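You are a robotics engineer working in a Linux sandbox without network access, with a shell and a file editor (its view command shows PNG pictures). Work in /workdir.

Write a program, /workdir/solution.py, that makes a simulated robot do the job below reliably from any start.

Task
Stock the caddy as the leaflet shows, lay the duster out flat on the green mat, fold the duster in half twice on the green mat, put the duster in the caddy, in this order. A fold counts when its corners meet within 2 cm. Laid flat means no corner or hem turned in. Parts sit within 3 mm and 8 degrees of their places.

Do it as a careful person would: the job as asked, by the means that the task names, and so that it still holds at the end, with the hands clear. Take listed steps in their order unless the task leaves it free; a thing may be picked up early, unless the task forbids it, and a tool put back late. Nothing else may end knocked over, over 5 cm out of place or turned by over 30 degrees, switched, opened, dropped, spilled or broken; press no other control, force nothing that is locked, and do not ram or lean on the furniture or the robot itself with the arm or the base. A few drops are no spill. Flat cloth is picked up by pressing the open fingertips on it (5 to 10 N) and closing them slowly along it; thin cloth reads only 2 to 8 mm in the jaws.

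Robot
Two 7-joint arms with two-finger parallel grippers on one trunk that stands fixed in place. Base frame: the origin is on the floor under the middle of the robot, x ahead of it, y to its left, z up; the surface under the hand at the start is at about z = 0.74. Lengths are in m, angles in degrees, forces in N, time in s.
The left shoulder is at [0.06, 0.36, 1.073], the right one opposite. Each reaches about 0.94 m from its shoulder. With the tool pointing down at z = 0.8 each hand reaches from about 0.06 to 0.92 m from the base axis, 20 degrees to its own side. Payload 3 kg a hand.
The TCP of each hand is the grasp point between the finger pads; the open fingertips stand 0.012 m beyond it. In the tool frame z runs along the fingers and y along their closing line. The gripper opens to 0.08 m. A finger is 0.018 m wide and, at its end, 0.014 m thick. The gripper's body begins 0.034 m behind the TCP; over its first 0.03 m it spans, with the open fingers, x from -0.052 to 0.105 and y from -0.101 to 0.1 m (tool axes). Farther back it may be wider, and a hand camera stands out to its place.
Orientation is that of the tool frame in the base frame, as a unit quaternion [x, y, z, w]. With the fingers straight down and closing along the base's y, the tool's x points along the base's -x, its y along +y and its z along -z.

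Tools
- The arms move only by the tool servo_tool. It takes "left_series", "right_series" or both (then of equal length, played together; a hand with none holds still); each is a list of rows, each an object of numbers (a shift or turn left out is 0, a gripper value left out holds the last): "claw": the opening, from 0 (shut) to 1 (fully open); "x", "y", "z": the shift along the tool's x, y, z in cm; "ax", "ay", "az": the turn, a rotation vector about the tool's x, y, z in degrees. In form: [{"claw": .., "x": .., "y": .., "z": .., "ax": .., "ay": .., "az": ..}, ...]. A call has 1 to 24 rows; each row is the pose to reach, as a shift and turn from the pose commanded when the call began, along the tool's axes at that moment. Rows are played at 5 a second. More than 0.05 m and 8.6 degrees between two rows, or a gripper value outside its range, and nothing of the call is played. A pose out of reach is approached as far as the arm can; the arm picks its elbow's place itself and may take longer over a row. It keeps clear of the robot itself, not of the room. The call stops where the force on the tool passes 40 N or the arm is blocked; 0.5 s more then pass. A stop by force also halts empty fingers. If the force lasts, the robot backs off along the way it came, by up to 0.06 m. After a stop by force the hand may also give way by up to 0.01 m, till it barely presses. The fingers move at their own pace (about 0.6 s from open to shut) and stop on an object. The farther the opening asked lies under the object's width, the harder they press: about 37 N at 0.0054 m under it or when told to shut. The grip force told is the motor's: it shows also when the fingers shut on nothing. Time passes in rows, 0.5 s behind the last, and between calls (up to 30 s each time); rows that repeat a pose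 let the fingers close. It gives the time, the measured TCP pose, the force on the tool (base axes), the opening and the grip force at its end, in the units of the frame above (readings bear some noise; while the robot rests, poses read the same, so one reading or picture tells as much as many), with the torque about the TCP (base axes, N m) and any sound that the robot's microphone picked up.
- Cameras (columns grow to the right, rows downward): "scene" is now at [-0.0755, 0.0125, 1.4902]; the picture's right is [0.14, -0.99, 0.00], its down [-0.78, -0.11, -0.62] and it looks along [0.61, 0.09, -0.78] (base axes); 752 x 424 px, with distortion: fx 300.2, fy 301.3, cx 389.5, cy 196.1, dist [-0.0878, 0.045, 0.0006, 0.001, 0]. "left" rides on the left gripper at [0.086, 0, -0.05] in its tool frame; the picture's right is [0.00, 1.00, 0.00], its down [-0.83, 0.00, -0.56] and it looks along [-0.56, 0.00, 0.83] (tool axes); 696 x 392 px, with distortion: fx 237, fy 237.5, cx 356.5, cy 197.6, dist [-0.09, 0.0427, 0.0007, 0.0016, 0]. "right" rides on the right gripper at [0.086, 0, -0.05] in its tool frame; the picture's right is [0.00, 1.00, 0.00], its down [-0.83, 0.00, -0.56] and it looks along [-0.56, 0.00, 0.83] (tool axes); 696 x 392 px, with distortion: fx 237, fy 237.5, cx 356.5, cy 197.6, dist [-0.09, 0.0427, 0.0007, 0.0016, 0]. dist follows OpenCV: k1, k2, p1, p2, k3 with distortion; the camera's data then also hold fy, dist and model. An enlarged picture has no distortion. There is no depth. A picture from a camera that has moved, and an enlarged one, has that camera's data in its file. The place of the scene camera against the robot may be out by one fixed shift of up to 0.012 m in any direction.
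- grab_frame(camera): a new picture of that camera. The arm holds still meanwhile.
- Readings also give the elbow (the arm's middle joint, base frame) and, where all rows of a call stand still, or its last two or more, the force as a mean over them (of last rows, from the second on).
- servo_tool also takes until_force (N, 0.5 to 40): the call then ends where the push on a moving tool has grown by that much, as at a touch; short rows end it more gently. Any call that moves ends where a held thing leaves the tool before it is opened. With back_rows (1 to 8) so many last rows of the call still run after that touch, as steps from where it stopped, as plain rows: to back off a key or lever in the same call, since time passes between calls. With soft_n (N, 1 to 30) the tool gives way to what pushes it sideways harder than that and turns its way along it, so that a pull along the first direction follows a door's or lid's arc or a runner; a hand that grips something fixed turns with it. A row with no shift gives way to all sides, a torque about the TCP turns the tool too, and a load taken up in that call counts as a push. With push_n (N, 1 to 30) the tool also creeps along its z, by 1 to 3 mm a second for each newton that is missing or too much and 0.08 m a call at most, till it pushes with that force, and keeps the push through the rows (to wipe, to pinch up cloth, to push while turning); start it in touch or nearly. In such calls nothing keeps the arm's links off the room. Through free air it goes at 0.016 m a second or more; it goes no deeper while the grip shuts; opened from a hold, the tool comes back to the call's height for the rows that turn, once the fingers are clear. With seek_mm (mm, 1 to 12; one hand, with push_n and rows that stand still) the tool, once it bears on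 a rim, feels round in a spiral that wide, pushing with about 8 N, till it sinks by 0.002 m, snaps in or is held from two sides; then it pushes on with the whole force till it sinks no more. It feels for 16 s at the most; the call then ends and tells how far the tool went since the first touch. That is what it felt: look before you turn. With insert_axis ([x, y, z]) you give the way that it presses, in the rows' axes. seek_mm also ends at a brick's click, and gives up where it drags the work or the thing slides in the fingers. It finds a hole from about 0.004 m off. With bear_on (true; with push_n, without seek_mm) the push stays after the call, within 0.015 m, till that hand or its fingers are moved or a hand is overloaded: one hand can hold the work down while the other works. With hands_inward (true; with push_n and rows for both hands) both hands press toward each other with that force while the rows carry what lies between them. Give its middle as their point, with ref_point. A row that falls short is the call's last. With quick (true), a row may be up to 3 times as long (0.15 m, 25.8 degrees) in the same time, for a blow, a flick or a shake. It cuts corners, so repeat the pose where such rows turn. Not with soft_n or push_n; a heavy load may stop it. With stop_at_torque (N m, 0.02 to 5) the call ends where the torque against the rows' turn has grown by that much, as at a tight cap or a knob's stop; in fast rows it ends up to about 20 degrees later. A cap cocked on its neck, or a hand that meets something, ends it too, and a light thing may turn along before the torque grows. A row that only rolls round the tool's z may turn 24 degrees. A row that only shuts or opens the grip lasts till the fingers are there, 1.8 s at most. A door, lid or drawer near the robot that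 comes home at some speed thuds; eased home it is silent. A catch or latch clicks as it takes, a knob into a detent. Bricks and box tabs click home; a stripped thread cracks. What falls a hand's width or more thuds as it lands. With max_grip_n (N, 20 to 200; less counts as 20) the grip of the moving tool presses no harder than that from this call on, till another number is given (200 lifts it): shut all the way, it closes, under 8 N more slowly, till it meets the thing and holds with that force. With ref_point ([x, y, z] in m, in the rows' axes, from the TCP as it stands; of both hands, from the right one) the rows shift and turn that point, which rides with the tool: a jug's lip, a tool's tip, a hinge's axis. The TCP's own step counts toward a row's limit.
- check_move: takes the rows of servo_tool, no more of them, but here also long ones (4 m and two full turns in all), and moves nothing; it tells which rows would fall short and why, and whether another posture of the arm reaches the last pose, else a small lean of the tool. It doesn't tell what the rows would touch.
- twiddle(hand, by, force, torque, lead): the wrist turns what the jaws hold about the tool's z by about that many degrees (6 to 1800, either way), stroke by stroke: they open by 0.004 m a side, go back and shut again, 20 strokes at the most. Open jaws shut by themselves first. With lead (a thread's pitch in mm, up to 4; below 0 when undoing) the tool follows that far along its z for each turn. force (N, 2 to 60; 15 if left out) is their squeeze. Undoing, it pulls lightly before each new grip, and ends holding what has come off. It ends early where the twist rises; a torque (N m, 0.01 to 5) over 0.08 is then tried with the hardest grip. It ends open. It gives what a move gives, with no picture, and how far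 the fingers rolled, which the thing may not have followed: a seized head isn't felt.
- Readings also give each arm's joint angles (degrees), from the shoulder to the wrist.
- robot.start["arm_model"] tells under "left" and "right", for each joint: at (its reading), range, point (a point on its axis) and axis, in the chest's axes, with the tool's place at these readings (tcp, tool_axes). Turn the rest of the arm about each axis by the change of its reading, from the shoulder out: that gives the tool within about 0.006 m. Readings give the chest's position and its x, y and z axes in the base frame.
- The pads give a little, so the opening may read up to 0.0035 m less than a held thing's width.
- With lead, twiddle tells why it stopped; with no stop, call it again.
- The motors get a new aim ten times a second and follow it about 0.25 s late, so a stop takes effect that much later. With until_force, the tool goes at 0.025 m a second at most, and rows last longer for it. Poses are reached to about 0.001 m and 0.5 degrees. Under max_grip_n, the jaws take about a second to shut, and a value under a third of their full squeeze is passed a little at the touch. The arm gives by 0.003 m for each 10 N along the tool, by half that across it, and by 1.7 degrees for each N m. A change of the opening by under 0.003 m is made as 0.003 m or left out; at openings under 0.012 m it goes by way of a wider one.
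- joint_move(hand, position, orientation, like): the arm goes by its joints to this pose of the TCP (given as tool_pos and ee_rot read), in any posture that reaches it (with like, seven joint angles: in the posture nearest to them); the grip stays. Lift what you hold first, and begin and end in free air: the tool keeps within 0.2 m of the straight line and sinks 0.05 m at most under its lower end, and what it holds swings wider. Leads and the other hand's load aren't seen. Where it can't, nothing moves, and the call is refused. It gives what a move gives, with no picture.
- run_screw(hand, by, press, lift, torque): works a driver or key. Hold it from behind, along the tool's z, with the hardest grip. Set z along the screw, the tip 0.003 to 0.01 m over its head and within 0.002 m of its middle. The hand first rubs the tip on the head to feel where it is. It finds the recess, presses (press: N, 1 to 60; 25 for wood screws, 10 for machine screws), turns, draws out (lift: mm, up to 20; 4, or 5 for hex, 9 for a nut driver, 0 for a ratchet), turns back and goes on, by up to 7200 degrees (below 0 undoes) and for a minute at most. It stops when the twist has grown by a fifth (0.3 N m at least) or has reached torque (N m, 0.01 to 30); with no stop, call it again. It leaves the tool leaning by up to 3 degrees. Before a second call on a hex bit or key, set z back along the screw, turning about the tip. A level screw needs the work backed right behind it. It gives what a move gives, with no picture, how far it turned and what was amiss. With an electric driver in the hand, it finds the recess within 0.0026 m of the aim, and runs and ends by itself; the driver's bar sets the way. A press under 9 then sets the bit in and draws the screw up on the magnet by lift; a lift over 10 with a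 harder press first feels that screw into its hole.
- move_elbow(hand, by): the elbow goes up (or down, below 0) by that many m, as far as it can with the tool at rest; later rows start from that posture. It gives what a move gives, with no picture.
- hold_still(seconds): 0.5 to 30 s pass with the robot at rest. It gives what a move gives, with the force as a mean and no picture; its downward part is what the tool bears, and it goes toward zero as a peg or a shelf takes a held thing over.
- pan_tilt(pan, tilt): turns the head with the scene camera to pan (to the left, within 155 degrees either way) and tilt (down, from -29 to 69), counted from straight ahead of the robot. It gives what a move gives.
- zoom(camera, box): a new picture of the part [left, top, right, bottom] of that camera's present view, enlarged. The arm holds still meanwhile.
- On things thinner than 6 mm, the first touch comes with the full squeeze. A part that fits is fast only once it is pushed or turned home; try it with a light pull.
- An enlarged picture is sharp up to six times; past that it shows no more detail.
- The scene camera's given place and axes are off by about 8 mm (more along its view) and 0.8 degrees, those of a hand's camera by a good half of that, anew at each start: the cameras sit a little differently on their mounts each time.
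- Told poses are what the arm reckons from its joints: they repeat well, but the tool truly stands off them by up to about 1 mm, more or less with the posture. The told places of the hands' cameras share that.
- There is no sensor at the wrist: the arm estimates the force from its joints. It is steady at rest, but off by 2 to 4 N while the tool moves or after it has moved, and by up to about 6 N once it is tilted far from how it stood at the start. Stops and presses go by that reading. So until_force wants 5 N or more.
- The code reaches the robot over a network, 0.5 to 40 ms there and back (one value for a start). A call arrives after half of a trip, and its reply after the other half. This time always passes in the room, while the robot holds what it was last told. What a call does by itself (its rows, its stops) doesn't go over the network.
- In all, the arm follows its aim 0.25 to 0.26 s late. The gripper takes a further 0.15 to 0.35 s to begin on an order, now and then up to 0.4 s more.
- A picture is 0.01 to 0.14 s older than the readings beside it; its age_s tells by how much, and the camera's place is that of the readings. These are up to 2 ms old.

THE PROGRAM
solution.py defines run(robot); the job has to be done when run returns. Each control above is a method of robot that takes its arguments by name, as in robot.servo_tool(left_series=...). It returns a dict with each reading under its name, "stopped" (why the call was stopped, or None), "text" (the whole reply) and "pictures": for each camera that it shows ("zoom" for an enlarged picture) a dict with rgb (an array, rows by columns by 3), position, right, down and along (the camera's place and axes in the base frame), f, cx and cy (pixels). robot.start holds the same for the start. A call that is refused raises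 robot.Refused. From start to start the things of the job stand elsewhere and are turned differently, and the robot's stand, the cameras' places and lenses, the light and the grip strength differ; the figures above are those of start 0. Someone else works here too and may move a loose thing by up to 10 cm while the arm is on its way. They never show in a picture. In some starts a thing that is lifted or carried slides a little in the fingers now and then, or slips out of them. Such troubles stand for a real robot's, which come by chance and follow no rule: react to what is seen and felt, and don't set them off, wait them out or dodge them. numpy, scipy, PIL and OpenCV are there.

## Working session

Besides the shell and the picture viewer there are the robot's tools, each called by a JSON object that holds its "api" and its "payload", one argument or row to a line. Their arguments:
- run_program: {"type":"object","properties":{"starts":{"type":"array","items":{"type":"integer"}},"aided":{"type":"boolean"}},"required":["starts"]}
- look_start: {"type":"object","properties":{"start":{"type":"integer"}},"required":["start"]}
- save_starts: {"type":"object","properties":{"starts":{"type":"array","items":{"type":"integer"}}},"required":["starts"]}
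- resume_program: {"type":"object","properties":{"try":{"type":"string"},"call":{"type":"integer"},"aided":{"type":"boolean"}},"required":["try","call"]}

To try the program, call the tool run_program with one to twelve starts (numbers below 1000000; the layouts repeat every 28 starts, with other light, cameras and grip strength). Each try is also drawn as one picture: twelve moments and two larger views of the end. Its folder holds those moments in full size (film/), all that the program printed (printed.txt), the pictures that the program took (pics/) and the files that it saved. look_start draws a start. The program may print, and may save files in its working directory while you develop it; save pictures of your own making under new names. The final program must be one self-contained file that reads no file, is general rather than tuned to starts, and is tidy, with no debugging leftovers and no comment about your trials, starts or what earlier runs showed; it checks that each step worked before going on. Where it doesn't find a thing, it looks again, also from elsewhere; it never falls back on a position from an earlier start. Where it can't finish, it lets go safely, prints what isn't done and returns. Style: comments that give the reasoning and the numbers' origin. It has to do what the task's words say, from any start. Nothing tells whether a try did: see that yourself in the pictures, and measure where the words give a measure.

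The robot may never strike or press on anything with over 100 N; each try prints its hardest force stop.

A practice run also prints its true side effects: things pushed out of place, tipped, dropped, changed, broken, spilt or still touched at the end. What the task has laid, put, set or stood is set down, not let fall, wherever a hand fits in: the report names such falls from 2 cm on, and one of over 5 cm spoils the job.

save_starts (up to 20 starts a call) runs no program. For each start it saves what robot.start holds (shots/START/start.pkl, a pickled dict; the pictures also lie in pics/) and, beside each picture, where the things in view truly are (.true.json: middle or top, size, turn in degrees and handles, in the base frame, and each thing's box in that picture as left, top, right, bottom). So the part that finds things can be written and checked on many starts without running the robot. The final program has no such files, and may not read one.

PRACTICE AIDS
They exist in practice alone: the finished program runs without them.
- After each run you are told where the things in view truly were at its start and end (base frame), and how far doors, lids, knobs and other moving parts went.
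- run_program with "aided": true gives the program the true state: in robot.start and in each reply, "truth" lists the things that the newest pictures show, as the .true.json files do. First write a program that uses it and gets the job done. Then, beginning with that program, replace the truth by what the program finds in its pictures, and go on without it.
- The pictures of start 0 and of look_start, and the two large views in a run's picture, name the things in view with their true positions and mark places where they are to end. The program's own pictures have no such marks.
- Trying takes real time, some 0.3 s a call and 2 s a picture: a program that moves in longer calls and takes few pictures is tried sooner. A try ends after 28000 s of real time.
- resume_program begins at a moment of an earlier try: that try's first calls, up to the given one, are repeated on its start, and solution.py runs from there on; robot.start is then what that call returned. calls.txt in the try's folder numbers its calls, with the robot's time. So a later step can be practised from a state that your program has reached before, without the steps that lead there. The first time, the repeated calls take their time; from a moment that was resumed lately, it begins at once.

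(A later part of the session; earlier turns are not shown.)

```bash
cd /workdir; grep -E "VARIANT|RESULT" runs/087_start*/log.txt | cut -c1-260
```

```text
runs/087_start28/log.txt:VARIANT 1 stock=False, cap=950, order="pcp", tray="pdpnn"
runs/087_start28/log.txt:RESULT fold1 (-1,2,z10/10) (-2,-1,z3/3) top 10 [129, 258, 128, 257]
runs/087_start28/log.txt:RESULT   crease (-1,2,z10/10) (-2,-1,z3/3) top 10 [128, 258, 129, 257]
runs/087_start28/log.txt:RESULT   iron (-1,2,z9/9) (-2,-1,z3/3) top 10 [128, 259, 129, 258]
runs/087_start28/log.txt:RESULT halved True [128. 259. 129. 258.]
runs/087_start28/log.txt:RESULT fold2 gap 13 (8) (0,0,z7) (-1,2,z7) (1,-4,z12) (2,0,z19) area 0.266 [127, 127, 131, 130] [3, 0, 1, 2]
runs/087_start28/log.txt:RESULT   pat gap 9 (8) (0,0,z7) (-1,3,z6) (1,-3,z10) (1,0,z13) area 0.265 [127, 127, 131, 130] [3, 0, 1, 2]
runs/087_start28/log.txt:RESULT   crease top 19->18 gap 9 (8) (0,0,z6) (-1,3,z6) (1,-3,z10) (1,-1,z13) area 0.266 [127, 126, 130, 133] [3, 1, 3, 2]
runs/087_start28/log.txt:RESULT   pat gap 9 (8) (0,0,z6) (-1,3,z6) (1,-3,z10) (0,-1,z13) area 0.266 [127, 126, 130, 132] [3, 1, 3, 2]
runs/087_start28/log.txt:RESULT corner gap est 13.7 true 9.3 t 619
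runs/087_start28/log.txt:RESULT stow gap 19 (16) (0,0,z14) (-2,14,z9) (-2,13,z13) (3,0,z18) area 0.259 [130, 122, 130, 128] [5, 6, 5, 0]
runs/087_start28/log.txt:RESULT   pat gap 19 (17) (0,0,z14) (-2,14,z9) (-2,13,z12) (3,-1,z17) area 0.261 [130, 125, 130, 127] [5, 6, 5, 0]
runs/087_start28/log.txt:RESULT   dab top 31->23 gap 15 (15) (0,0,z14) (-2,14,z9) (-2,13,z13) (-1,7,z17) area 0.270 [131, 129, 131, 130] [6, 6, 5, 2]
runs/087_start28/log.txt:RESULT   pat gap 15 (15) (0,0,z14) (-2,14,z9) (-3,13,z13) (-1,6,z17) area 0.268 [131, 129, 131, 130] [6, 6, 5, 2]
runs/087_start28/log.txt:RESULT corner gap est 16.6 true 15.9 t 763
runs/087_start28/log.txt:RESULT done t 763
runs/087_start31/log.txt:VARIANT 2 stock=False, cap=950, order="dp", tray="pnnc"
runs/087_start31/log.txt:RESULT fold1 (0,6,z7/7) (7,3,z6/7) top 14 [129, 256, 124, 256]
runs/087_start31/log.txt:RESULT   crease (0,6,z7/7) (7,3,z6/7) top 12 [129, 257, 125, 256]
runs/087_start31/log.txt:RESULT   iron (-1,4,z6/6) (5,3,z6/6) top 10 [129, 257, 125, 258]
runs/087_start31/log.txt:RESULT halved True [129. 257. 125. 258.]
runs/087_start31/log.txt:RESULT fold2 gap 25 (17) (0,0,z3) (0,3,z4) (2,1,z5) (-2,16,z22) area 0.262 [129, 129, 128, 126] [3, 1, 2, 1]
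runs/087_start31/log.txt:RESULT   dab top 22->22 gap 25 (17) (0,0,z3) (0,3,z4) (1,1,z5) (-2,16,z22) area 0.264 [130, 128, 128, 127] [3, 1, 2, 1]
runs/087_start31/log.txt:RESULT   pat gap 13 (10) (0,0,z3) (1,3,z4) (2,1,z5) (-2,9,z12) area 0.264 [129, 128, 129, 127] [3, 1, 2, 0]
runs/087_start31/log.txt:RESULT corner gap est 15.9 true 13.5 t 673
runs/087_start31/log.txt:RESULT stow gap 24 (23) (0,0,z7) (0,1,z8) (0,-3,z8) (-11,14,z17) area 0.282 [141, 131, 125, 138] [15, 3, 1, 1]
runs/087_start31/log.txt:RESULT   pat gap 24 (23) (0,0,z7) (0,0,z8) (0,-4,z8) (-11,13,z16) area 0.283 [140, 130, 127, 139] [14, 3, 1, 1]
runs/087_start31/log.txt:RESULT   nudge(10,-13)F0 gap 15 (11) (0,0,z7) (0,0,z8) (0,-4,z8) (-3,4,z18) area 0.275 [133, 130, 128, 135] [5, 3, 1, 3]
runs/087_start31/log.txt:RESULT   crease top 24->38 gap 19 (19) (0,0,z6) (0,-2,z7) (3,-4,z8) (-10,6,z7) area 0.214 [151, 131, 89, 114] [16, 8, 15, 2]
runs/087_start31/log.txt:RESULT corner gap est 14.5 true 19.2 t 809
runs/087_start31/log.txt:RESULT done t 809
runs/087_start34/log.txt:VARIANT 1 stock=False, cap=950, order="pcp", tray="pdpnn"
runs/087_start34/log.txt:RESULT fold1 (-2,-5,z9/6) (0,0,z3/18) top 18 [125, 256, 125, 255]
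runs/087_start34/log.txt:RESULT   crease (-2,-5,z9/7) (0,-1,z3/18) top 18 [127, 256, 126, 256]
runs/087_start34/log.txt:RESULT   iron (-3,-5,z8/5) (-3,0,z3/17) top 17 [128, 259, 126, 258]
runs/087_start34/log.txt:RESULT halved True [128. 259. 126. 258.]
runs/087_start34/log.txt:RESULT fold2 gap 16 (10) (0,0,z3) (-1,0,z10) (2,3,z16) (3,8,z17) area 0.264 [130, 127, 130, 127] [3, 1, 4, 1]
runs/087_start34/log.txt:RESULT   pat gap 10 (9) (0,0,z3) (-1,-1,z7) (2,1,z13) (1,6,z10) area 0.265 [130, 127, 130, 127] [2, 0, 3, 1]
runs/087_start34/log.txt:RESULT   crease top 18->18 gap 11 (6) (0,0,z3) (-1,-1,z7) (2,1,z14) (0,5,z11) area 0.265 [130, 128, 129, 129] [2, 0, 3, 1]
runs/087_start34/log.txt:RESULT   pat gap 11 (7) (0,0,z3) (-1,-1,z7) (2,1,z14) (0,5,z10) area 0.264 [129, 128, 128, 128] [3, 0, 3, 1]
runs/087_start34/log.txt:RESULT corner gap est 12.1 true 11.4 t 666
runs/087_start34/log.txt:RESULT stow gap 11 (3) (0,0,z7) (-1,-2,z11) (0,0,z18) (-1,0,z17) area 0.275 [131, 133, 131, 128] [1, 2, 2, 1]
runs/087_start34/log.txt:RESULT   pat gap 11 (4) (0,0,z7) (-2,-2,z11) (0,0,z18) (-2,1,z18) area 0.276 [131, 134, 131, 129] [0, 2, 3, 0]
runs/087_start34/log.txt:RESULT   dab top 22->22 gap 12 (7) (0,0,z7) (-2,-2,z12) (0,0,z18) (-3,4,z18) area 0.277 [131, 136, 131, 130] [1, 3, 4, 1]
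runs/087_start34/log.txt:RESULT   pat gap 11 (7) (0,0,z7) (-2,-2,z12) (0,0,z18) (-4,4,z15) area 0.278 [131, 136, 131, 129] [1, 2, 4, 1]
runs/087_start34/log.txt:RESULT   nudge(2,-5)F1 gap 10 (5) (0,0,z7) (-2,-2,z11) (0,0,z17) (-3,2,z15) area 0.277 [130, 136, 131, 129] [1, 2, 4, 1]
runs/087_start34/log.txt:RESULT corner gap est 11.0 true 10.0 t 860
runs/087_start34/log.txt:RESULT done t 860
runs/087_start37/log.txt:VARIANT 0 stock=False, cap=950, order="cp", tray="cpnn"
runs/087_start39/log.txt:VARIANT 1 stock=False, cap=950, order="pcp", tray="pdpnn"
runs/087_start39/log.txt:RESULT fold1 (-2,4,z4/8) (1,-1,z3/13) top 14 [130, 256, 124, 256]
runs/087_start39/log.txt:RESULT   crease (-2,4,z4/8) (1,-1,z3/13) top 14 [130, 256, 124, 257]
runs/087_start39/log.txt:RESULT   iron (-3,3,z5/8) (1,0,z3/11) top 13 [130, 256, 124, 258]
runs/087_start39/log.txt:RESULT halved True [130. 256. 124. 258.]
runs/087_start39/log.txt:RESULT fold2 gap 69 (66) (0,0,z4) (-3,2,z10) (11,1,z10) (14,64,z26) area 0.303 [128, 140, 130, 159] [1, 1, 8, 8]
runs/087_start39/log.txt:RESULT   pat gap 64 (62) (0,0,z5) (-3,2,z9) (11,1,z8) (14,60,z20) area 0.303 [129, 139, 129, 160] [1, 1, 9, 8]
runs/087_start39/log.txt:RESULT   crease top 38->31 gap 71 (70) (0,0,z4) (-3,0,z9) (9,8,z7) (-32,61,z18) area 0.313 [133, 146, 123, 167] [2, 5, 14, 11]
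runs/087_start55/log.txt:VARIANT 1 stock=False, cap=950, order="pcp", tray="pdpnn"
runs/087_start55/log.txt:RESULT fold1 (-2,10,z7/7) (8,18,z11/15) top 15 [128, 269, 127, 254]
runs/087_start55/log.txt:RESULT   crease (-2,10,z7/7) (6,17,z11/14) top 14 [128, 269, 127, 255]
runs/087_start55/log.txt:RESULT   iron (-3,10,z7/7) (10,13,z8/13) top 13 [128, 269, 127, 255]
runs/087_start55/log.txt:RESULT NOT NEAT (0.25, 0.003) area 0.532 [128. 269. 127. 255.]
runs/087_start55/log.txt:RESULT halved False [128. 269. 127. 255.]
runs/087_start55/log.txt:RESULT fold1 (0,1,z3/11) (0,0,z5/18) top 19 [130, 259, 128, 256]
runs/087_start55/log.txt:RESULT   crease (0,1,z3/11) (0,0,z5/18) top 19 [129, 259, 128, 257]
runs/087_start55/log.txt:RESULT   iron (0,0,z3/9) (0,0,z6/16) top 17 [129, 259, 128, 257]
runs/087_start55/log.txt:RESULT halved True [129. 259. 128. 257.]
runs/087_start55/log.txt:RESULT fold2 gap 25 (6) (0,0,z3) (-1,0,z3) (0,0,z11) (5,2,z27) area 0.263 [126, 129, 130, 127] [1, 1, 1, 1]
runs/087_start55/log.txt:RESULT   pat gap 11 (2) (0,0,z3) (0,0,z3) (0,0,z8) (1,0,z14) area 0.263 [127, 129, 130, 127] [1, 1, 1, 1]
runs/087_start55/log.txt:RESULT   crease top 20->19 gap 11 (3) (0,0,z3) (-1,0,z3) (0,-2,z8) (-1,0,z14) area 0.263 [132, 127, 127, 127] [2, 2, 3, 1]
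runs/087_start55/log.txt:RESULT   pat gap 10 (2) (0,0,z3) (0,0,z3) (0,-2,z7) (-1,0,z13) area 0.263 [132, 127, 127, 127] [2, 2, 3, 2]
runs/087_start55/log.txt:RESULT corner gap est 14.6 true 10.2 t 1274
runs/087_start55/log.txt:RESULT stow gap 13 (12) (0,0,z7) (0,0,z7) (2,-7,z13) (0,4,z18) area 0.267 [133, 119, 125, 138] [2, 3, 0, 5]
runs/087_start55/log.txt:RESULT   pat gap 12 (10) (0,0,z7) (0,0,z7) (2,-7,z12) (0,2,z17) area 0.270 [133, 121, 126, 139] [3, 3, 1, 5]
runs/087_start55/log.txt:RESULT   dab top 33->22 gap 12 (12) (0,0,z7) (0,0,z7) (1,-6,z13) (0,5,z17) area 0.277 [132, 128, 126, 141] [2, 3, 1, 5]
runs/087_start55/log.txt:RESULT   pat gap 12 (10) (0,0,z7) (0,0,z7) (1,-6,z12) (-1,3,z17) area 0.277 [131, 128, 127, 141] [3, 2, 1, 5]
runs/087_start55/log.txt:RESULT corner gap est 13.4 true 12.1 t 1430
runs/087_start55/log.txt:RESULT done t 1430
runs/087_start73/log.txt:VARIANT 2 stock=False, cap=950, order="dp", tray="pnnc"
runs/087_start73/log.txt:RESULT fold1 (0,-1,z7/7) (0,-10,z3/11) top 15 [128, 261, 128, 258]
runs/087_start73/log.txt:RESULT   crease (0,-1,z7/7) (0,-10,z3/11) top 15 [128, 262, 128, 258]
runs/087_start73/log.txt:RESULT   iron (1,-1,z7/6) (0,-10,z3/13) top 15 [129, 264, 129, 260]
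runs/087_start73/log.txt:RESULT halved True [129. 264. 129. 260.]
runs/087_start73/log.txt:RESULT fold2 gap 19 (19) (0,0,z3) (0,5,z4) (4,-13,z3) (3,-13,z3) area 0.274 [128, 134, 131, 132] [1, 5, 1, 1]
runs/087_start73/log.txt:RESULT   dab top 20->14 gap 19 (19) (0,0,z3) (0,2,z4) (5,-16,z3) (3,-16,z3) area 0.279 [129, 136, 131, 133] [1, 5, 1, 3]
runs/087_start73/log.txt:RESULT   pat gap 20 (20) (0,0,z3) (0,2,z4) (5,-17,z3) (2,-17,z3) area 0.279 [129, 136, 131, 133] [1, 4, 2, 3]
runs/087_start73/log.txt:RESULT corner gap est 2.0 true 20.6 t 1106
runs/087_start73/log.txt:RESULT stow gap 25 (25) (0,0,z7) (-1,19,z8) (-1,-3,z8) (-2,-5,z8) area 0.264 [133, 118, 130, 132] [5, 1, 1, 6]
runs/087_start73/log.txt:RESULT   pat gap 26 (26) (0,0,z7) (-1,19,z7) (0,-3,z8) (-2,-6,z8) area 0.273 [136, 121, 131, 134] [5, 2, 1, 6]
runs/087_start73/log.txt:RESULT   nudge(2,16)F1 gap 25 (25) (0,0,z7) (-1,19,z7) (0,-4,z8) (-2,-5,z8) area 0.265 [132, 119, 130, 133] [4, 1, 0, 6]
runs/087_start73/log.txt:RESULT   nudge(2,15)F0 gap 23 (23) (0,0,z7) (-1,21,z8) (-1,-1,z8) (-3,0,z8) area 0.262 [132, 117, 130, 133] [4, 3, 1, 7]
runs/087_start73/log.txt:RESULT   crease top 33->33 gap 23 (23) (0,0,z7) (-1,21,z8) (-1,-1,z8) (-3,0,z8) area 0.263 [133, 118, 130, 133] [4, 4, 0, 7]
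runs/087_start73/log.txt:RESULT corner gap est 4.5 true 23.0 t 1230
runs/087_start73/log.txt:RESULT done t 1230
runs/087_start74/log.txt:VARIANT 2 stock=False, cap=950, order="dp", tray="pnnc"
runs/087_start74/log.txt:RESULT fold1 (4,8,z9/23) (-3,2,z5/7) top 23 [128, 260, 127, 255]
runs/087_start74/log.txt:RESULT   crease (4,8,z9/23) (-3,2,z5/7) top 23 [129, 261, 127, 256]
runs/087_start74/log.txt:RESULT   iron (3,7,z8/22) (-3,3,z4/7) top 22 [128, 261, 126, 257]
runs/087_start74/log.txt:RESULT halved True [128. 261. 126. 257.]
runs/087_start74/log.txt:RESULT fold2 gap 25 (18) (0,0,z3) (-3,-3,z4) (3,8,z6) (7,10,z22) area 0.271 [131, 131, 129, 130] [2, 2, 0, 2]
runs/087_start74/log.txt:RESULT   dab top 22->21 gap 22 (15) (0,0,z3) (-2,-3,z4) (2,8,z6) (7,8,z20) area 0.272 [132, 132, 128, 131] [3, 2, 1, 3]
runs/087_start74/log.txt:RESULT   pat gap 14 (12) (0,0,z3) (-2,-3,z4) (2,7,z6) (5,4,z13) area 0.272 [132, 132, 128, 131] [4, 2, 1, 3]
runs/087_start74/log.txt:RESULT corner gap est 4.0 true 14.5 t 765
runs/087_start74/log.txt:RESULT stow gap 13 (5) (0,0,z7) (-3,0,z7) (1,2,z8) (2,1,z19) area 0.256 [133, 118, 130, 121] [2, 2, 2, 3]
runs/087_start74/log.txt:RESULT   pat gap 9 (5) (0,0,z7) (-3,0,z7) (0,2,z8) (2,1,z15) area 0.257 [134, 119, 130, 121] [2, 2, 2, 3]
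runs/087_start74/log.txt:RESULT   crease top 30->22 gap 10 (6) (0,0,z7) (-1,-6,z7) (2,-3,z8) (0,-2,z17) area 0.270 [134, 129, 130, 128] [2, 2, 4, 3]
runs/087_start74/log.txt:RESULT corner gap est 13.1 true 10.8 t 856
runs/087_start74/log.txt:RESULT done t 856
runs/087_start89/log.txt:VARIANT 2 stock=False, cap=950, order="dp", tray="pnnc"
runs/087_start89/log.txt:RESULT fold1 (-4,2,z9/11) (0,0,z3/6) top 12 [129, 256, 128, 258]
runs/087_start89/log.txt:RESULT   crease (-4,2,z9/11) (0,0,z3/6) top 12 [129, 256, 128, 257]
runs/087_start89/log.txt:RESULT   iron (-5,0,z9/9) (-1,0,z3/5) top 12 [129, 257, 127, 258]
runs/087_start89/log.txt:RESULT halved True [129. 257. 127. 258.]
runs/087_start89/log.txt:RESULT fold2 gap 21 (20) (0,0,z5) (-2,0,z6) (3,-18,z5) (8,-13,z17) area 0.278 [131, 134, 131, 133] [8, 1, 1, 2]
runs/087_start89/log.txt:RESULT   dab top 20->19 gap 21 (20) (0,0,z4) (-1,0,z5) (4,-18,z5) (10,-14,z16) area 0.279 [132, 134, 131, 133] [7, 1, 2, 2]
runs/087_start89/log.txt:RESULT   pat gap 22 (21) (0,0,z4) (-1,0,z5) (4,-18,z5) (8,-18,z11) area 0.280 [132, 135, 131, 133] [7, 1, 2, 2]
runs/087_start89/log.txt:RESULT corner gap est 8.8 true 22.6 t 813
runs/087_start89/log.txt:RESULT stow gap 29 (28) (0,0,z7) (-2,0,z7) (1,-25,z7) (6,-25,z14) area 0.289 [132, 135, 132, 136] [4, 1, 2, 1]
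runs/087_start89/log.txt:RESULT   pat gap 28 (27) (0,0,z7) (-2,0,z7) (1,-25,z7) (5,-25,z12) area 0.290 [131, 135, 133, 136] [4, 1, 2, 1]
runs/087_start89/log.txt:RESULT   nudge(-4,19)F0 gap 27 (27) (0,0,z7) (-2,0,z7) (1,-25,z7) (3,-23,z12) area 0.287 [132, 135, 132, 136] [3, 1, 2, 1]
runs/087_start89/log.txt:RESULT   nudge(-3,19)F0 gap 27 (27) (0,0,z7) (-2,0,z7) (1,-25,z7) (3,-23,z12) area 0.287 [131, 134, 132, 136] [3, 1, 2, 2]
runs/087_start89/log.txt:RESULT   crease top 27->52 gap 34 (34) (0,0,z7) (-2,-5,z7) (9,-32,z7) (2,-29,z8) area 0.224 [149, 140, 74, 133] [17, 10, 7, 6]
runs/087_start89/log.txt:RESULT corner gap est 10.4 true 34.2 t 969
runs/087_start89/log.txt:RESULT done t 969
runs/087_start91/log.txt:VARIANT 0 stock=False, cap=950, order="cp", tray="cpnn"
runs/087_start91/log.txt:RESULT fold1 (0,-2,z3/5) (0,0,z8/12) top 16 [130, 256, 125, 256]
runs/087_start91/log.txt:RESULT   crease (0,-2,z3/5) (0,0,z8/12) top 14 [130, 256, 128, 258]
runs/087_start91/log.txt:RESULT   iron (-1,-4,z3/5) (0,0,z7/10) top 13 [130, 257, 128, 258]
runs/087_start91/log.txt:RESULT halved True [130. 257. 128. 258.]
runs/087_start91/log.txt:RESULT fold2 gap 25 (18) (0,0,z5) (0,0,z6) (4,5,z15) (12,12,z23) area 0.264 [128, 126, 130, 128] [1, 1, 2, 1]
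runs/087_start91/log.txt:RESULT   crease top 23->23 gap 24 (17) (0,0,z5) (0,0,z6) (4,5,z14) (12,10,z23) area 0.263 [129, 127, 130, 128] [1, 1, 3, 2]
runs/087_start91/log.txt:RESULT   pat gap 14 (10) (0,0,z5) (0,0,z6) (4,2,z12) (7,6,z16) area 0.264 [129, 127, 129, 128] [1, 1, 3, 2]
runs/087_start91/log.txt:RESULT corner gap est 18.0 true 14.9 t 652
runs/087_start91/log.txt:RESULT stow gap 13 (9) (0,0,z8) (0,-1,z9) (4,-4,z16) (3,5,z20) area 0.268 [132, 134, 127, 124] [3, 5, 4, 0]
runs/087_start91/log.txt:RESULT   crease top 30->31 gap 13 (11) (0,0,z8) (0,-5,z8) (5,-8,z15) (0,0,z20) area 0.278 [135, 138, 130, 128] [3, 5, 6, 4]
runs/087_start91/log.txt:RESULT   pat gap 13 (12) (0,0,z8) (1,-5,z8) (6,-8,z15) (-1,0,z19) area 0.280 [136, 139, 130, 128] [3, 6, 6, 4]
runs/087_start91/log.txt:RESULT corner gap est 15.2 true 13.2 t 743
runs/087_start91/log.txt:RESULT done t 743
runs/087_start92/log.txt:VARIANT 0 stock=False, cap=950, order="cp", tray="cpnn"
runs/087_start97/log.txt:VARIANT 0 stock=False, cap=950, order="cp", tray="cpnn"
```

```bash
cd /workdir; cat dev/w6.py; wc -l src/*.py
```

```text
# experiments: creasing, patting in the tray, nudging the top layer
DEV.update(order="cp", dab=False, c1=True, ucap=0.018)
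def fresh(d): d.look(d.shape.middle)
def pairs(d, tag):
    if not thing(d.rig, "duster") or not hasattr(d, "F"): return
    K = corners(d.rig) * 1000; u = d.creases[0]; v = leftward(u); o = np.argsort([(3 if p @ u > 0 else 2) if p @ v > 0 else (0 if p @ u > 0 else 1) for p in d.F]); A = K[o]
    log("RESULT %s" % tag, ' '.join('(%d,%d,z%d/%d)' % ((A[j] - A[i])[:2] @ u, (A[j] - A[i])[:2] @ v, A[i][2], A[j][2]) for i, j in ((0, 1), (3, 2))), "top %d" % (1000 * (thing(d.rig, "duster")["top_z"] - .74)), (d.shape.lengths * 1000).round().astype(int).tolist())
def dab(self):
    shape, facing = self.shape, self.creases[-1]; k = shape.facing(facing); low = PRESS + 3 * PRESSED_LAYER + 0.001
    ends = sorted([shape.corners[k], shape.corners[k - 3]], key=lambda end: -end @ self.creases[0])
    for s in (0.5, 0.15, 0.85):
        p = ends[0] + s * (ends[1] - ends[0]) - 0.008 * facing
        self.leave(self.reach([(p, low + 0.01), (p, low)], heading(ends[1] - ends[0]) + np.array([0, 90, 30, -30]), 0.004, rest=2))
def nudge(self):
    if not thing(self.rig, "duster"): return
    A = corners(self.rig)[self.order]; want = (A[:2].mean(0) - A[3])[:2]
    if length(want) < 0.006: return
    want *= min(1, 0.02 / length(want)); u, v = self.creases
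    p = A[3][:2] + 0.03 * unit(u + v); low = PRESS + 3 * PRESSED_LAYER + 0.002
    h = self.reach([(p, low + 0.01), (p, low), (p + want, low)], heading(u + v) + np.array([0, 90, 45, -45]), 0.004, rest=2)
    F = self.rig.force(h)[2] if h else 0
    self.leave(h); fresh(self); stack(self, "  nudge(%d,%d)F%d" % (1000 * want @ u, 1000 * want @ v, F))
def top(d): return "%d" % (1000 * (thing(d.rig, "duster")["top_z"] - .74)) if thing(d.rig, "duster") else "?"
def ops(self, order):
    for op in order:
        if not 0.22 < self.shape.area / SIDE ** 2 < 0.31: break
        if op == "p": self.pat()
        elif op == "n": nudge(self)
        else:
            before = top(self); (self.crease if op == "c" else lambda: dab(self))(); fresh(self); stack(self, "  %s top %s->%s" % ("crease" if op == "c" else "dab", before, top(self)))
def fold_twice(self):
    for _ in range(10):
        if len(self.creases) == 2:
            ops(self, DEV["order"])
            if _neat(self, SIDE / 2, 0.008): self.corner_gap()
            return _neat(self, SIDE / 2, 0.008)
        if not ((self.halved() and self.fold_second()) if self.creases else (self.flat() and self.fold_first())):
            break
        if len(self.creases) == 1 and not self.misses and _neat(self, SIDE, 0.012):
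            pairs(self, "fold1")
            if DEV["c1"]: self.crease(); fresh(self); pairs(self, "  crease")
            self.iron(); pairs(self, "  iron")
    return False
Duster.fold_twice = fold_twice
def put_away(self):
    for _ in range(3):
        if self.stocking.caddy.in_tray(self.shape.outline, -0.004).all():
            ops(self, DEV["tray"]); self.corner_gap(); log("RESULT done t %.0f" % self.rig.last["t"])
            return self.rig.last["t"] > DEV["cap"] - 330
        if not _neat(self, SIDE / 2, 0.01) or not self.stow(): return False
    return False
Duster.put_away = put_away
    71 src/00_head.py
    68 src/10_geometry.py
    94 src/20_camera.py
   359 src/30_arm.py
   111 src/40_table.py
   144 src/45_caddy.py
   258 src/50_parts.py
   398 src/55_stock.py
   160 src/60_outline.py
   694 src/65_duster.py
    21 src/90_run.py
  2378 total
```

```bash
cd /workdir; sed -n 1,350p src/65_duster.py
```

```text
# ---------------------------------------------------------------------- handling the duster

# The fingers close along `inward` and end at `point`. If both start on the cloth, they pinch up a
# ridge of its top layer. To take an `edge` with all its layers, the outer finger starts on the mat and
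# sweeps the edge up against the inner one: it then stands between the pads and falls out flat later.
Grip = namedtuple("Grip", "point inward opening edge", defaults=(False,))

HOLD = 0.025      # how much of a hem is taken between the pads
TIP_HOLD = 0.023  # how much of a tip is taken; from the side, a little less
SKIM = 0.0185     # the TCP's height at which the fingertips pass 2 mm over one layer on the mat
PRESS = 0.0136    # and the one at which they press on it with 7 N, the arm giving by 2 mm
HOVER = 0.12      # from where a hand comes straight down
LAYER = 0.002     # what each further layer adds,
PRESSED_LAYER = 0.0012   # and when it is pressed
RAISED = 0.03     # a hem that is let go this high isn't creased by the fingertips, and falls out flat
LEAN = 0.018      # by how much it then falls forward
HEM_SPAN = SIDE - math.sqrt(2) * TIP_HOLD
DIAGONAL_SPAN = math.sqrt(2) * HEM_SPAN

# How the duster lies down from one corner, from opposite ones and from both ends of a hem: how far
# it hangs, how far apart the hands are at the most, its outline, and the pairs of grips that may
# follow, each with its closing line and the places it goes to. Places count from between the hands,
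# along the way of laying and across it.
Outcome = namedtuple("Outcome", "hang span outline sequels")
KITE = Outcome(0.33, 0.0, [(0.03, -0.02), (0.03, 0.02), (-0.2, 0.08), (-0.33, 0), (-0.2, -0.08)],
               [[(0, [(0.015, 0)]), (0, [(-DIAGONAL_SPAN - 0.015, 0)])]])
TRIANGLE = Outcome(0.19, DIAGONAL_SPAN, [(0.015, -0.18), (0.015, 0.18), (-0.19, 0.03), (-0.19, -0.03)],
                   [[(90, [(0, side * (DIAGONAL_SPAN / 2 + 0.015))]), (0, [(-DIAGONAL_SPAN / 2 - 0.015, 0)])] for side in (-1, 1)])
SQUARE = Outcome(SIDE - HOLD, HEM_SPAN, [(x, y) for x in (HOLD, HOLD - SIDE) for y in (-SIDE / 2, SIDE / 2)],
                 [[(0, [(x, side * (SIDE / 2 - 0.024)) for x in (0.015, HOLD - SIDE / 2, 1.5 * HOLD - SIDE)]) for side in (-1, 1)]])


def hem_grip(edge, inward, hold):
    return Grip(edge + hold * inward, inward, hold + 0.008, True)


def landing(grip):
    """Where the hand comes down. For an edge, that puts the inner finger where the fingers will end."""
    return grip.point - grip.edge * grip.opening / 2 * grip.inward


def tip_grips(tip, extra, stacked):
    """Ways of taking a tip, the best first: from the front, from half the side, and across it.
    Of corners that are stacked, a ridge takes the top one alone."""
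    point = tip.point + (TIP_HOLD + extra) * tip.inward
    if stacked:
        return [Grip(point + 0.017 * tip.inward, way(heading(tip.inward) + off), 0.044) for off in (0, -30, 30, 90)]
    ways = [(TIP_HOLD + extra - 0.003 * bool(off), way(heading(tip.inward) + off)) for off in (0, -45, 45)]
    grips = [hem_grip(point - hold * inward, inward, hold) for hold, inward in ways]
    return grips + [Grip(point, leftward(tip.inward), 0.036)]


def hem_stroke(onward, lean):
    """After a hem has been let go from on high, the back finger pushes it over, if it hasn't fallen, and
    then skims over it: where the jaws had doubled it, its edge stands up."""
    return [at((lean + ahead) * onward, -down) for ahead, down in ((0.008, 0), (0.014, RAISED), (0.026, RAISED), (0.033, RAISED), (0.04, RAISED))]


def closer(paths, slack):
    """The paths of two hands, brought nearer to each other by `slack`; that of one hand as it is."""
    if len(paths) == 1:
        return paths
    return {hand: [(p + slack / 2 * unit(q - p), R) for (p, R), (q, _) in zip(paths[hand], paths[other(hand)])] for hand in paths}


def splayed(paths):
    """The paths of two hands that lean away from each other, about their closing lines and fingertips.
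    That parts the wrists by 5 cm, while the fingertips still bear with nearly all their width."""
    def leaning(p, R, mate):
        S = spin(-6 * R[:, 0] @ unit(p - mate), R[:, 1]) @ R
        return p + TIP * (R[:, 2] - S[:, 2]) + 0.0005 * UP, S

    return [[leaning(p, R, mate) for (p, R), (mate, _) in zip(path, mates)] for path, mates in (paths, paths[::-1])]


def station(xy, z, closing, tilt=0.0):
    """The tool's pose with this heading of its closing line, and its top tilted that way."""
    return at(xy, z), spin(tilt, at(way(closing + 90), 0)) @ downward(closing + 90)


def stations(grip, points=()):
    """Waypoints that begin where the fingers come down, and go on by these (xy, z, turn, tilt)."""
    return [station(xy, z, heading(grip.inward) + turn, *tilt) for xy, z, turn, *tilt in [(landing(grip), SKIM, 0), *points]]


def laying(outcome, widest):
    """The hands' way from on high to where they let go: (distance before the end, height, span).

    At first they come down less steeply than the cloth is paid out, which drags its far end by some
    0.04 and so pulls it straight. Then they go more steeply, so that it is slack when they let go."""
    hang, span = outcome.hang, min(outcome.span, widest)
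    ending = [(0.064, 0.135), (0.03, 0.07), (0.01, SKIM + RAISED)] if outcome is SQUARE else [(0.045, 0.038), (0.02, SKIM + LAYER), (0, SKIM + LAYER)]
    return [(hang + 0.05, max(hang + 0.045, 0.31), widest)] + [(*step, span) for step in [(hang + 0.05, hang + 0.03), (hang + 0.01, hang), *ending]]


class Duster:
    """Lays the duster out, folds it and puts it away, looking at it anew after every move."""

    LIMIT = 7    # the highest cost that is taken on: some 4 mm are then left to the nearest thing
    MOVES = 50   # how often it is lifted and laid down at the most; laying it out takes about six

    def __init__(self, rig, stocking):
        self.rig, self.stocking = rig, stocking
        self.shape, self.places = None, {}
        self.misses = 0      # pinches in a row that have come up empty
        self.setbacks = 0    # moves in a row that were to end as a square and didn't
        self.held = None     # where the hands let go of it last
        self.outcome = None  # and how it was to lie then
        self.creases = []    # the ways in which its folded edges face
        self.rounds = 0      # moves in a row that have begun from a duster lying nearly open
        self.moves = 0       # and how many there have been in all

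    def run(self):
        """A fold that has come out badly can't be mended: the duster is then laid out anew."""
        self.look([0.28, -0.02])
        while self.moves < self.MOVES - 6:
            self.lay_flat()
            if self.fold_twice() and self.put_away():
                return
            self.moves += 1
        raise Unfinished("its corners won't stay together")

    def look(self, expected):
        self.shape = find_duster(self.rig, self.stocking.caddy, expected)
        return self.shape

    # Choosing hands and ways.

    def rate(self, options, opening=0.04):
        """The cost of each option, which has waypoints for one grip or for two, with the hands that
        suit it best; and for each of its grips that hand, its poses and its first posture.
        Where no option comes easily to two hands, they may be crowding each other."""
        least, picks = self.assign(options, opening)
        if len(options[0]) == 2 and least.min() > 4:
            costs, others = self.assign([splayed(option) for option in options], opening)
            for i in np.flatnonzero(costs + 0.5 < least):
                least[i], picks[i] = costs[i] + 0.5, others[i]
        return least, picks

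    def assign(self, options, opening):
        rig, count, weighed = self.rig, len(options[0]), {}
        for hand, j, flip in itertools.product(HANDS, range(count), (0, 180)):
            roll = spin(flip)
            paths = [[(p, R @ roll) for p, R in option[j]] for option in options]
            paths = [[(at(path[0][0], HOVER), path[0][1])] + path for path in paths]
            costs, postures = rig.weigh(hand, paths, opening, enough=20)
            weighed[hand, j, flip] = paths, costs, postures, rig.arms[hand].balls(postures.reshape(-1, 7)).reshape(*postures.shape[:2], -1, 3)
        least, picks = np.full(len(options), np.inf), [None] * len(options)
        for hands, flips in itertools.product(itertools.permutations(HANDS, count), itertools.product((0, 180), repeat=count)):
            paths, costs, postures, balls = zip(*(weighed[key] for key in zip(hands, range(count), flips)))
            hopeful = np.max(costs, 0) < np.minimum(least, 20)
            if count == 2 and hopeful.any():
                gap, berth = np.zeros((2, len(options)))
                gap[hopeful], berth[hopeful] = np.reshape(arms_apart(*(np.concatenate(each[hopeful]) for each in balls)), (2, hopeful.sum(), -1)).min(2)
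                costs += (np.maximum(np.interp(gap, [-0.1, 0.008, 0.02, 0.045], [100, 5.5, 4.5, 0]), np.interp(berth, [-0.03, 0, 0.008, 0.03], [7.2, 5.8, 4.2, 0])),)
            cost = 0.8 * np.max(costs, 0) + 0.2 * np.sum(costs, 0)
            for i in np.flatnonzero(cost < least):
                least[i], picks[i] = cost[i], [(hand, path[i][1:], q[i, 0]) for hand, path, q in zip(hands, paths, postures)]
        return least, picks

    def free(self, points):
        """Whether cloth can lie at all of these places."""
        points = np.array([at(point, 0.01) for point in points])
        return on_table(points, 0.012).all() and not self.stocking.caddy.in_tray(points).any() and all(solid.distance(points).min() > 0.01 for solid in self.rig.solids.values())

    def places_for(self, outcome):
        """Where the duster can be laid down with this outcome, as (heading, end of the hands' way,
        middle, penalty), the best few for each heading. The penalty tells how hard the grips would be
        that are to follow, and grows a little with the distance from the mat's middle."""
        if outcome.hang not in self.places:
            if outcome is SQUARE:
                directions = [axis + off for axis in range(0, 360, 90) for off in (0, -6, 6, -12, 12)]
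                centres = level_grid([0, 0], [0.027, 0.036], 0, 0.009)
            else:
                directions, centres = range(0, 360, 15), level_grid([0.02, 0], [0.08, 0.06], 0, 0.02)
            outline, places, sequels = np.array(outcome.outline), [], []
            for direction, centre in itertools.product(directions, centres[..., :2].reshape(-1, 2)):
                axes = np.array([way(direction), way(direction + 90)])
                end = centre - (outline.min(0) + outline.max(0)) / 2 @ axes
                points = end + outline @ axes
                if (np.abs(points) < MAT_HALF - 0.007).all() if outcome is SQUARE else self.free([*points, *points - 0.04 * axes[0]]):
                    places.append((direction, end, centre))
                    sequels += [[[station(end + point @ axes, SKIM, direction + closing) for point in points] for closing, points in pair] for pair in outcome.sequels]
            costs = np.minimum(self.rate(sequels)[0], 20).reshape(len(places), -1)
            places = [(*place, (cost.min() + cost.mean()) / 2 + 10 * length(place[2])) for place, cost in zip(places, costs)]
            self.places[outcome.hang] = [place for _, group in itertools.groupby(places, lambda place: place[0])
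                                         for place in sorted(group, key=lambda place: place[3])[:12 if outcome is SQUARE else 5]]
        return self.places[outcome.hang]

    def plan_lay(self, grips, outcome, widest):
        """The cost, place and hands for laying the duster down once it hangs from these grips."""
        middle, chord = np.mean([grip.point for grip in grips], 0), grips[-1].point - grips[0].point
        # On the way up two hands turn, so that the cloth leaves them without a twist: their closing
        # line comes to lie along a diagonal, but across a hem.
        across = heading(grips[0].inward) + 90 if outcome is KITE else heading(chord)
        twists = [wrap(across + 90 * (outcome is not TRIANGLE) - heading(grip.inward), 180) for grip in grips]
        options, penalties, places = [], [], []
        for place, half_turn in itertools.product(self.places_for(outcome), (90, -90)):
            direction, end, _, penalty = place
            turn = wrap(direction + half_turn - across)
            # A hem is best turned over, so that what was doubled in the jaws comes to lie on top.
            flipped = way(direction - turn) @ (self.shape.middle - middle) > 0
            if abs(turn) < 135:
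                steps = [(end - before * way(direction), z, span, 1) for before, z, span in laying(outcome, widest)]
                top, height = steps[0][:2]
                steps[:0] = [(middle + (top - middle) * share, height * rise, length(chord), share) for share, rise in ((0.1, 0.4), (0.5, 0.85), (1, 1))]
                options.append([stations(grip, [(xy + side * span / 2 * way(across + share * turn), z, share * (turn + twist))
                                                for xy, z, span, share in steps]) for grip, twist, side in zip(grips, twists, (-1, 1))])
                penalties.append(penalty + 0.005 * abs(turn) + (4 if outcome is SQUARE and not flipped else 0))
                places.append(place)
        if not options:
            return np.inf, None, None
        costs, picks = self.rate(options)
        i = np.argmin(costs + penalties + 100 * (costs > self.LIMIT))
        return costs[i], places[i], picks[i]

    # Pinching and letting go.

    def has_cloth(self, hand):
        """One layer reads 1.5 mm, and empty jaws read nil."""
        return 0.0006 < self.rig.opening(hand) < 0.02

    def pinch(self, hand, grip, low):
        """Press the open fingertips on the cloth, or on a heap of it, and close them slowly."""
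        rig = self.rig
        touched = rig.glide({hand: [low]}, 0.02, ease=1, until_force=8)
        if touched and "passed its limit" in touched:   # the other hand may have set that off
            touched = rig.glide({hand: [low]}, 0.02, ease=1, until_force=8)
        p, R = rig.pose(hand)
        p = p - (0.0025 if touched else SKIM - PRESS) * UP
        slide = at(grip.point - landing(grip), 0)
        shares = [(0, 0)] * 3 + [(k / 3, 0) for k in (1, 2, 3) if grip.edge] + [(1, min(k, 5) / 5) for k in range(1, 9)]
        rig.play({hand: [(p + slid * slide, R, (1 - shut) * grip.opening) for slid, shut in shares]})
        rig.set_opening([hand], 0, 3)
        rig.glide({hand: [(rig.pose(hand)[0] + 0.001 * UP, R)]}, ease=1)   # which takes the push off
        return self.has_cloth(hand)

    def take(self, grips, hands):
        """Bring the hands over their grips and pinch the duster. If it has been moved, they stay empty."""
        rig, low = self.rig, {}
        for grip, (hand, path, _) in zip(grips, hands):
            tilt = 1.5 * grip.edge   # so that the finger on the mat and the one on the cloth press alike
            rise = (grip.opening / 2 + 0.014) * math.sin(math.radians(tilt))
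            if (np.abs(path[0][0][:2]) > MAT_HALF + 0.01).any():
                rise += FELT * self.stocking.caddy.in_tray(path[0][0]) - MAT_TOP
            low[hand] = path[0][0] + rise * UP, spin(-tilt, at(leftward(grip.inward), 0)) @ path[0][1]
        # Each hand comes in by itself, well apart from the other; the last stretch they go together.
        middle = np.mean([p for p, _ in low.values()], 0)
        for grip, (hand, _, posture) in list(zip(grips, hands)) * 2:
            goal = at(low[hand][0] + (0.04 * unit(low[hand][0] - middle) if len(grips) == 2 else 0), HOVER), low[hand][1]
            if not rig.reached(hand, goal, 0.03):
                rig.travel(hand, goal, posture, opening=grip.opening, alone=len(grips) == 1)
                if len(grips) == 2:
                    rig.straighten(hand, 0.3)
        rig.glide({hand: [(p + 0.065 * UP, R)] for hand, (p, R) in low.items()}, 0.15)
        if not all(rig.reached(hand, (p + 0.065 * UP, R)) for hand, (p, R) in low.items()):
            self.misses += 2
            return False
        rig.glide({hand: [(p + 0.015 * UP, R)] for hand, (p, R) in low.items()}, 0.1, ease=1)
        if all(self.pinch(hand, grip, low[hand]) for hand, grip in zip(low, grips)) and all(map(self.has_cloth, low)):
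            self.misses = 0
            return True
        self.misses += 1
        self.let_go(low)
        return False

    def let_go(self, hands, stroke=(), opening=0.04):
        """Open, make the stroke (a list of shifts) as far as there is room for it, and rise."""
        rig = self.rig
        paths = {hand: [(p + shift, R) for shift in (np.zeros(3), *stroke)] for hand in hands for p, R in [rig.pose(hand)]}
        costs = np.max([rig.weigh(hand, [[pose] for pose in path], opening, start=rig.joints(hand))[0] for hand, path in paths.items()], 0)
        count = np.cumprod(costs <= max(self.LIMIT, costs[0])).sum()
        paths = {hand: path[:count] + [(path[count - 1][0] + 0.03 * UP, path[0][1])] for hand, path in paths.items()}
        if count > 2:
            # The back finger keeps behind the hem till that has left the jaws, so it can't fall back.
            rig.set_opening(hands, 0.013)
            rig.glide({hand: path[1:2] for hand, path in paths.items()}, 0.06, ease=1)
            paths = {hand: path[1:] for hand, path in paths.items()}
        rig.set_opening(hands, opening)
        rig.glide(paths, 0.06, ease=1)
        rig.glide({hand: [(at(path[-1][0], max(path[-1][0][2] + 0.01, HOVER)), path[0][1])] for hand, path in paths.items()}, 0.15)

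    def carry(self, paths, speed, **options):
        """Go along the paths; False if a hand loses the duster, or if it snags. A bunched pinch
        settles thinner under the load, which the robot takes for a loss."""
        rig, hand = self.rig, next(iter(paths))
        while True:
            stopped, held = rig.glide(paths, speed, **options) or "", all(map(self.has_cloth, paths))
            if not held or "left the tool" not in stopped:
                return held and "passed its limit" not in stopped
            distances = [length(p - rig.pose(hand)[0]) for p, _ in paths[hand]]
            first = min(int(np.argmin(distances)) + 1, len(distances) - 1)
            paths = {each: path[first:] for each, path in paths.items()}

    def put_back(self, hands):
        """Set down what is still held where it was taken."""
        lows = {hand: [path[1], path[0]] for hand, path, _ in hands}
        if any(map(self.has_cloth, lows)):
            self.rig.glide(lows, 0.1)
        self.let_go(lows)

    # Laying it out.

    def hem_moves(self):
        """A duster that lies nearly open is laid down anew from a hem, the soundest first."""
        shape = self.shape
        doubts = np.abs(shape.lengths - SIDE) + shape.shortfalls + np.roll(shape.shortfalls, -1)
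        if self.held is not None:
            doubts -= 0.3 * np.linalg.norm(shape.middles - self.held.mean(0), axis=1)
        if self.rounds % 3 == 0:
            # A pleat close to a corner stays in unless the hem is drawn taut from its very ends.
            for k in np.argsort(shape.lengths):
                yield self.by_corners(k)
        hold = HOLD + 0.003 * (self.misses % 2)
        for k, inset in itertools.product(np.argsort(doubts), (0.035, 0.024)):
            along = unit(shape.sides[k])
            edges = shape.nearest(shape.corners[k] + inset * along), shape.nearest(shape.corners[k - 3] - inset * along)
            yield [[hem_grip(edge, leftward(along), hold) for edge in edges]], SQUARE, SIDE - 2 * inset + 0.006

    def tip_moves(self):
        """However the duster is held, its lowest point is a corner, and that is laid down first. Hung
        from a corner it lies down as a kite; drawn taut between the kite's ends, as a triangle; and drawn
        taut between the triangle's apex and one of its ends, which are the ends of a hem, as a square."""
        tips = self.shape.tips(self.held)
        moves = [(0.1 * (0.5 + tip.chance) + (self.setbacks % 3 == 2 or self.misses // 4 % 2), [tip], KITE) for tip in tips]
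        for a, b in itertools.combinations([] if self.creases else tips, 2):
            apart = length(a.point - b.point)
            if apart > SIDE + 0.015:
                moves.append((0.25 * (a.chance * b.chance + max(a.chance, b.chance)), [a, b], TRIANGLE))
            elif apart > 0.16 and self.outcome is not KITE:
                moves.append((a.chance * b.chance * min(1, (apart / 0.21) ** 2), [a, b], SQUARE))
        return (self.by_tips(chosen, outcome) for _, chosen, outcome in sorted(moves, key=lambda move: -move[0]))

    def by_tips(self, tips, outcome):
        """A move: the ways of gripping these tips, the outcome, and how far the hands may draw apart."""
        grips = [tip_grips(tip, 0.006 * (self.misses % 2), self.creases) for tip in tips]
        ways = sorted(itertools.product(range(4), repeat=len(tips)), key=sum)
        return [[options[i] for options, i in zip(grips, picked)] for picked in ways], outcome, 0.0 if outcome is KITE else DIAGONAL_SPAN + 0.015

    def by_corners(self, side):
        return self.by_tips([self.shape.corner_tip(side), self.shape.corner_tip(side - 3)], SQUARE)

    def feasible(self, moves):
        """Those of the moves that the arms can make, each with the first of its grips that come easily."""
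        for choices, outcome, widest in moves:
            costs = self.rate([[stations(grip) for grip in grips] for grips in choices])[0]
            best = np.argmin(costs + 0.5 * np.arange(len(costs)) + 100 * (costs > self.LIMIT))
            if costs[best] <= self.LIMIT:
```

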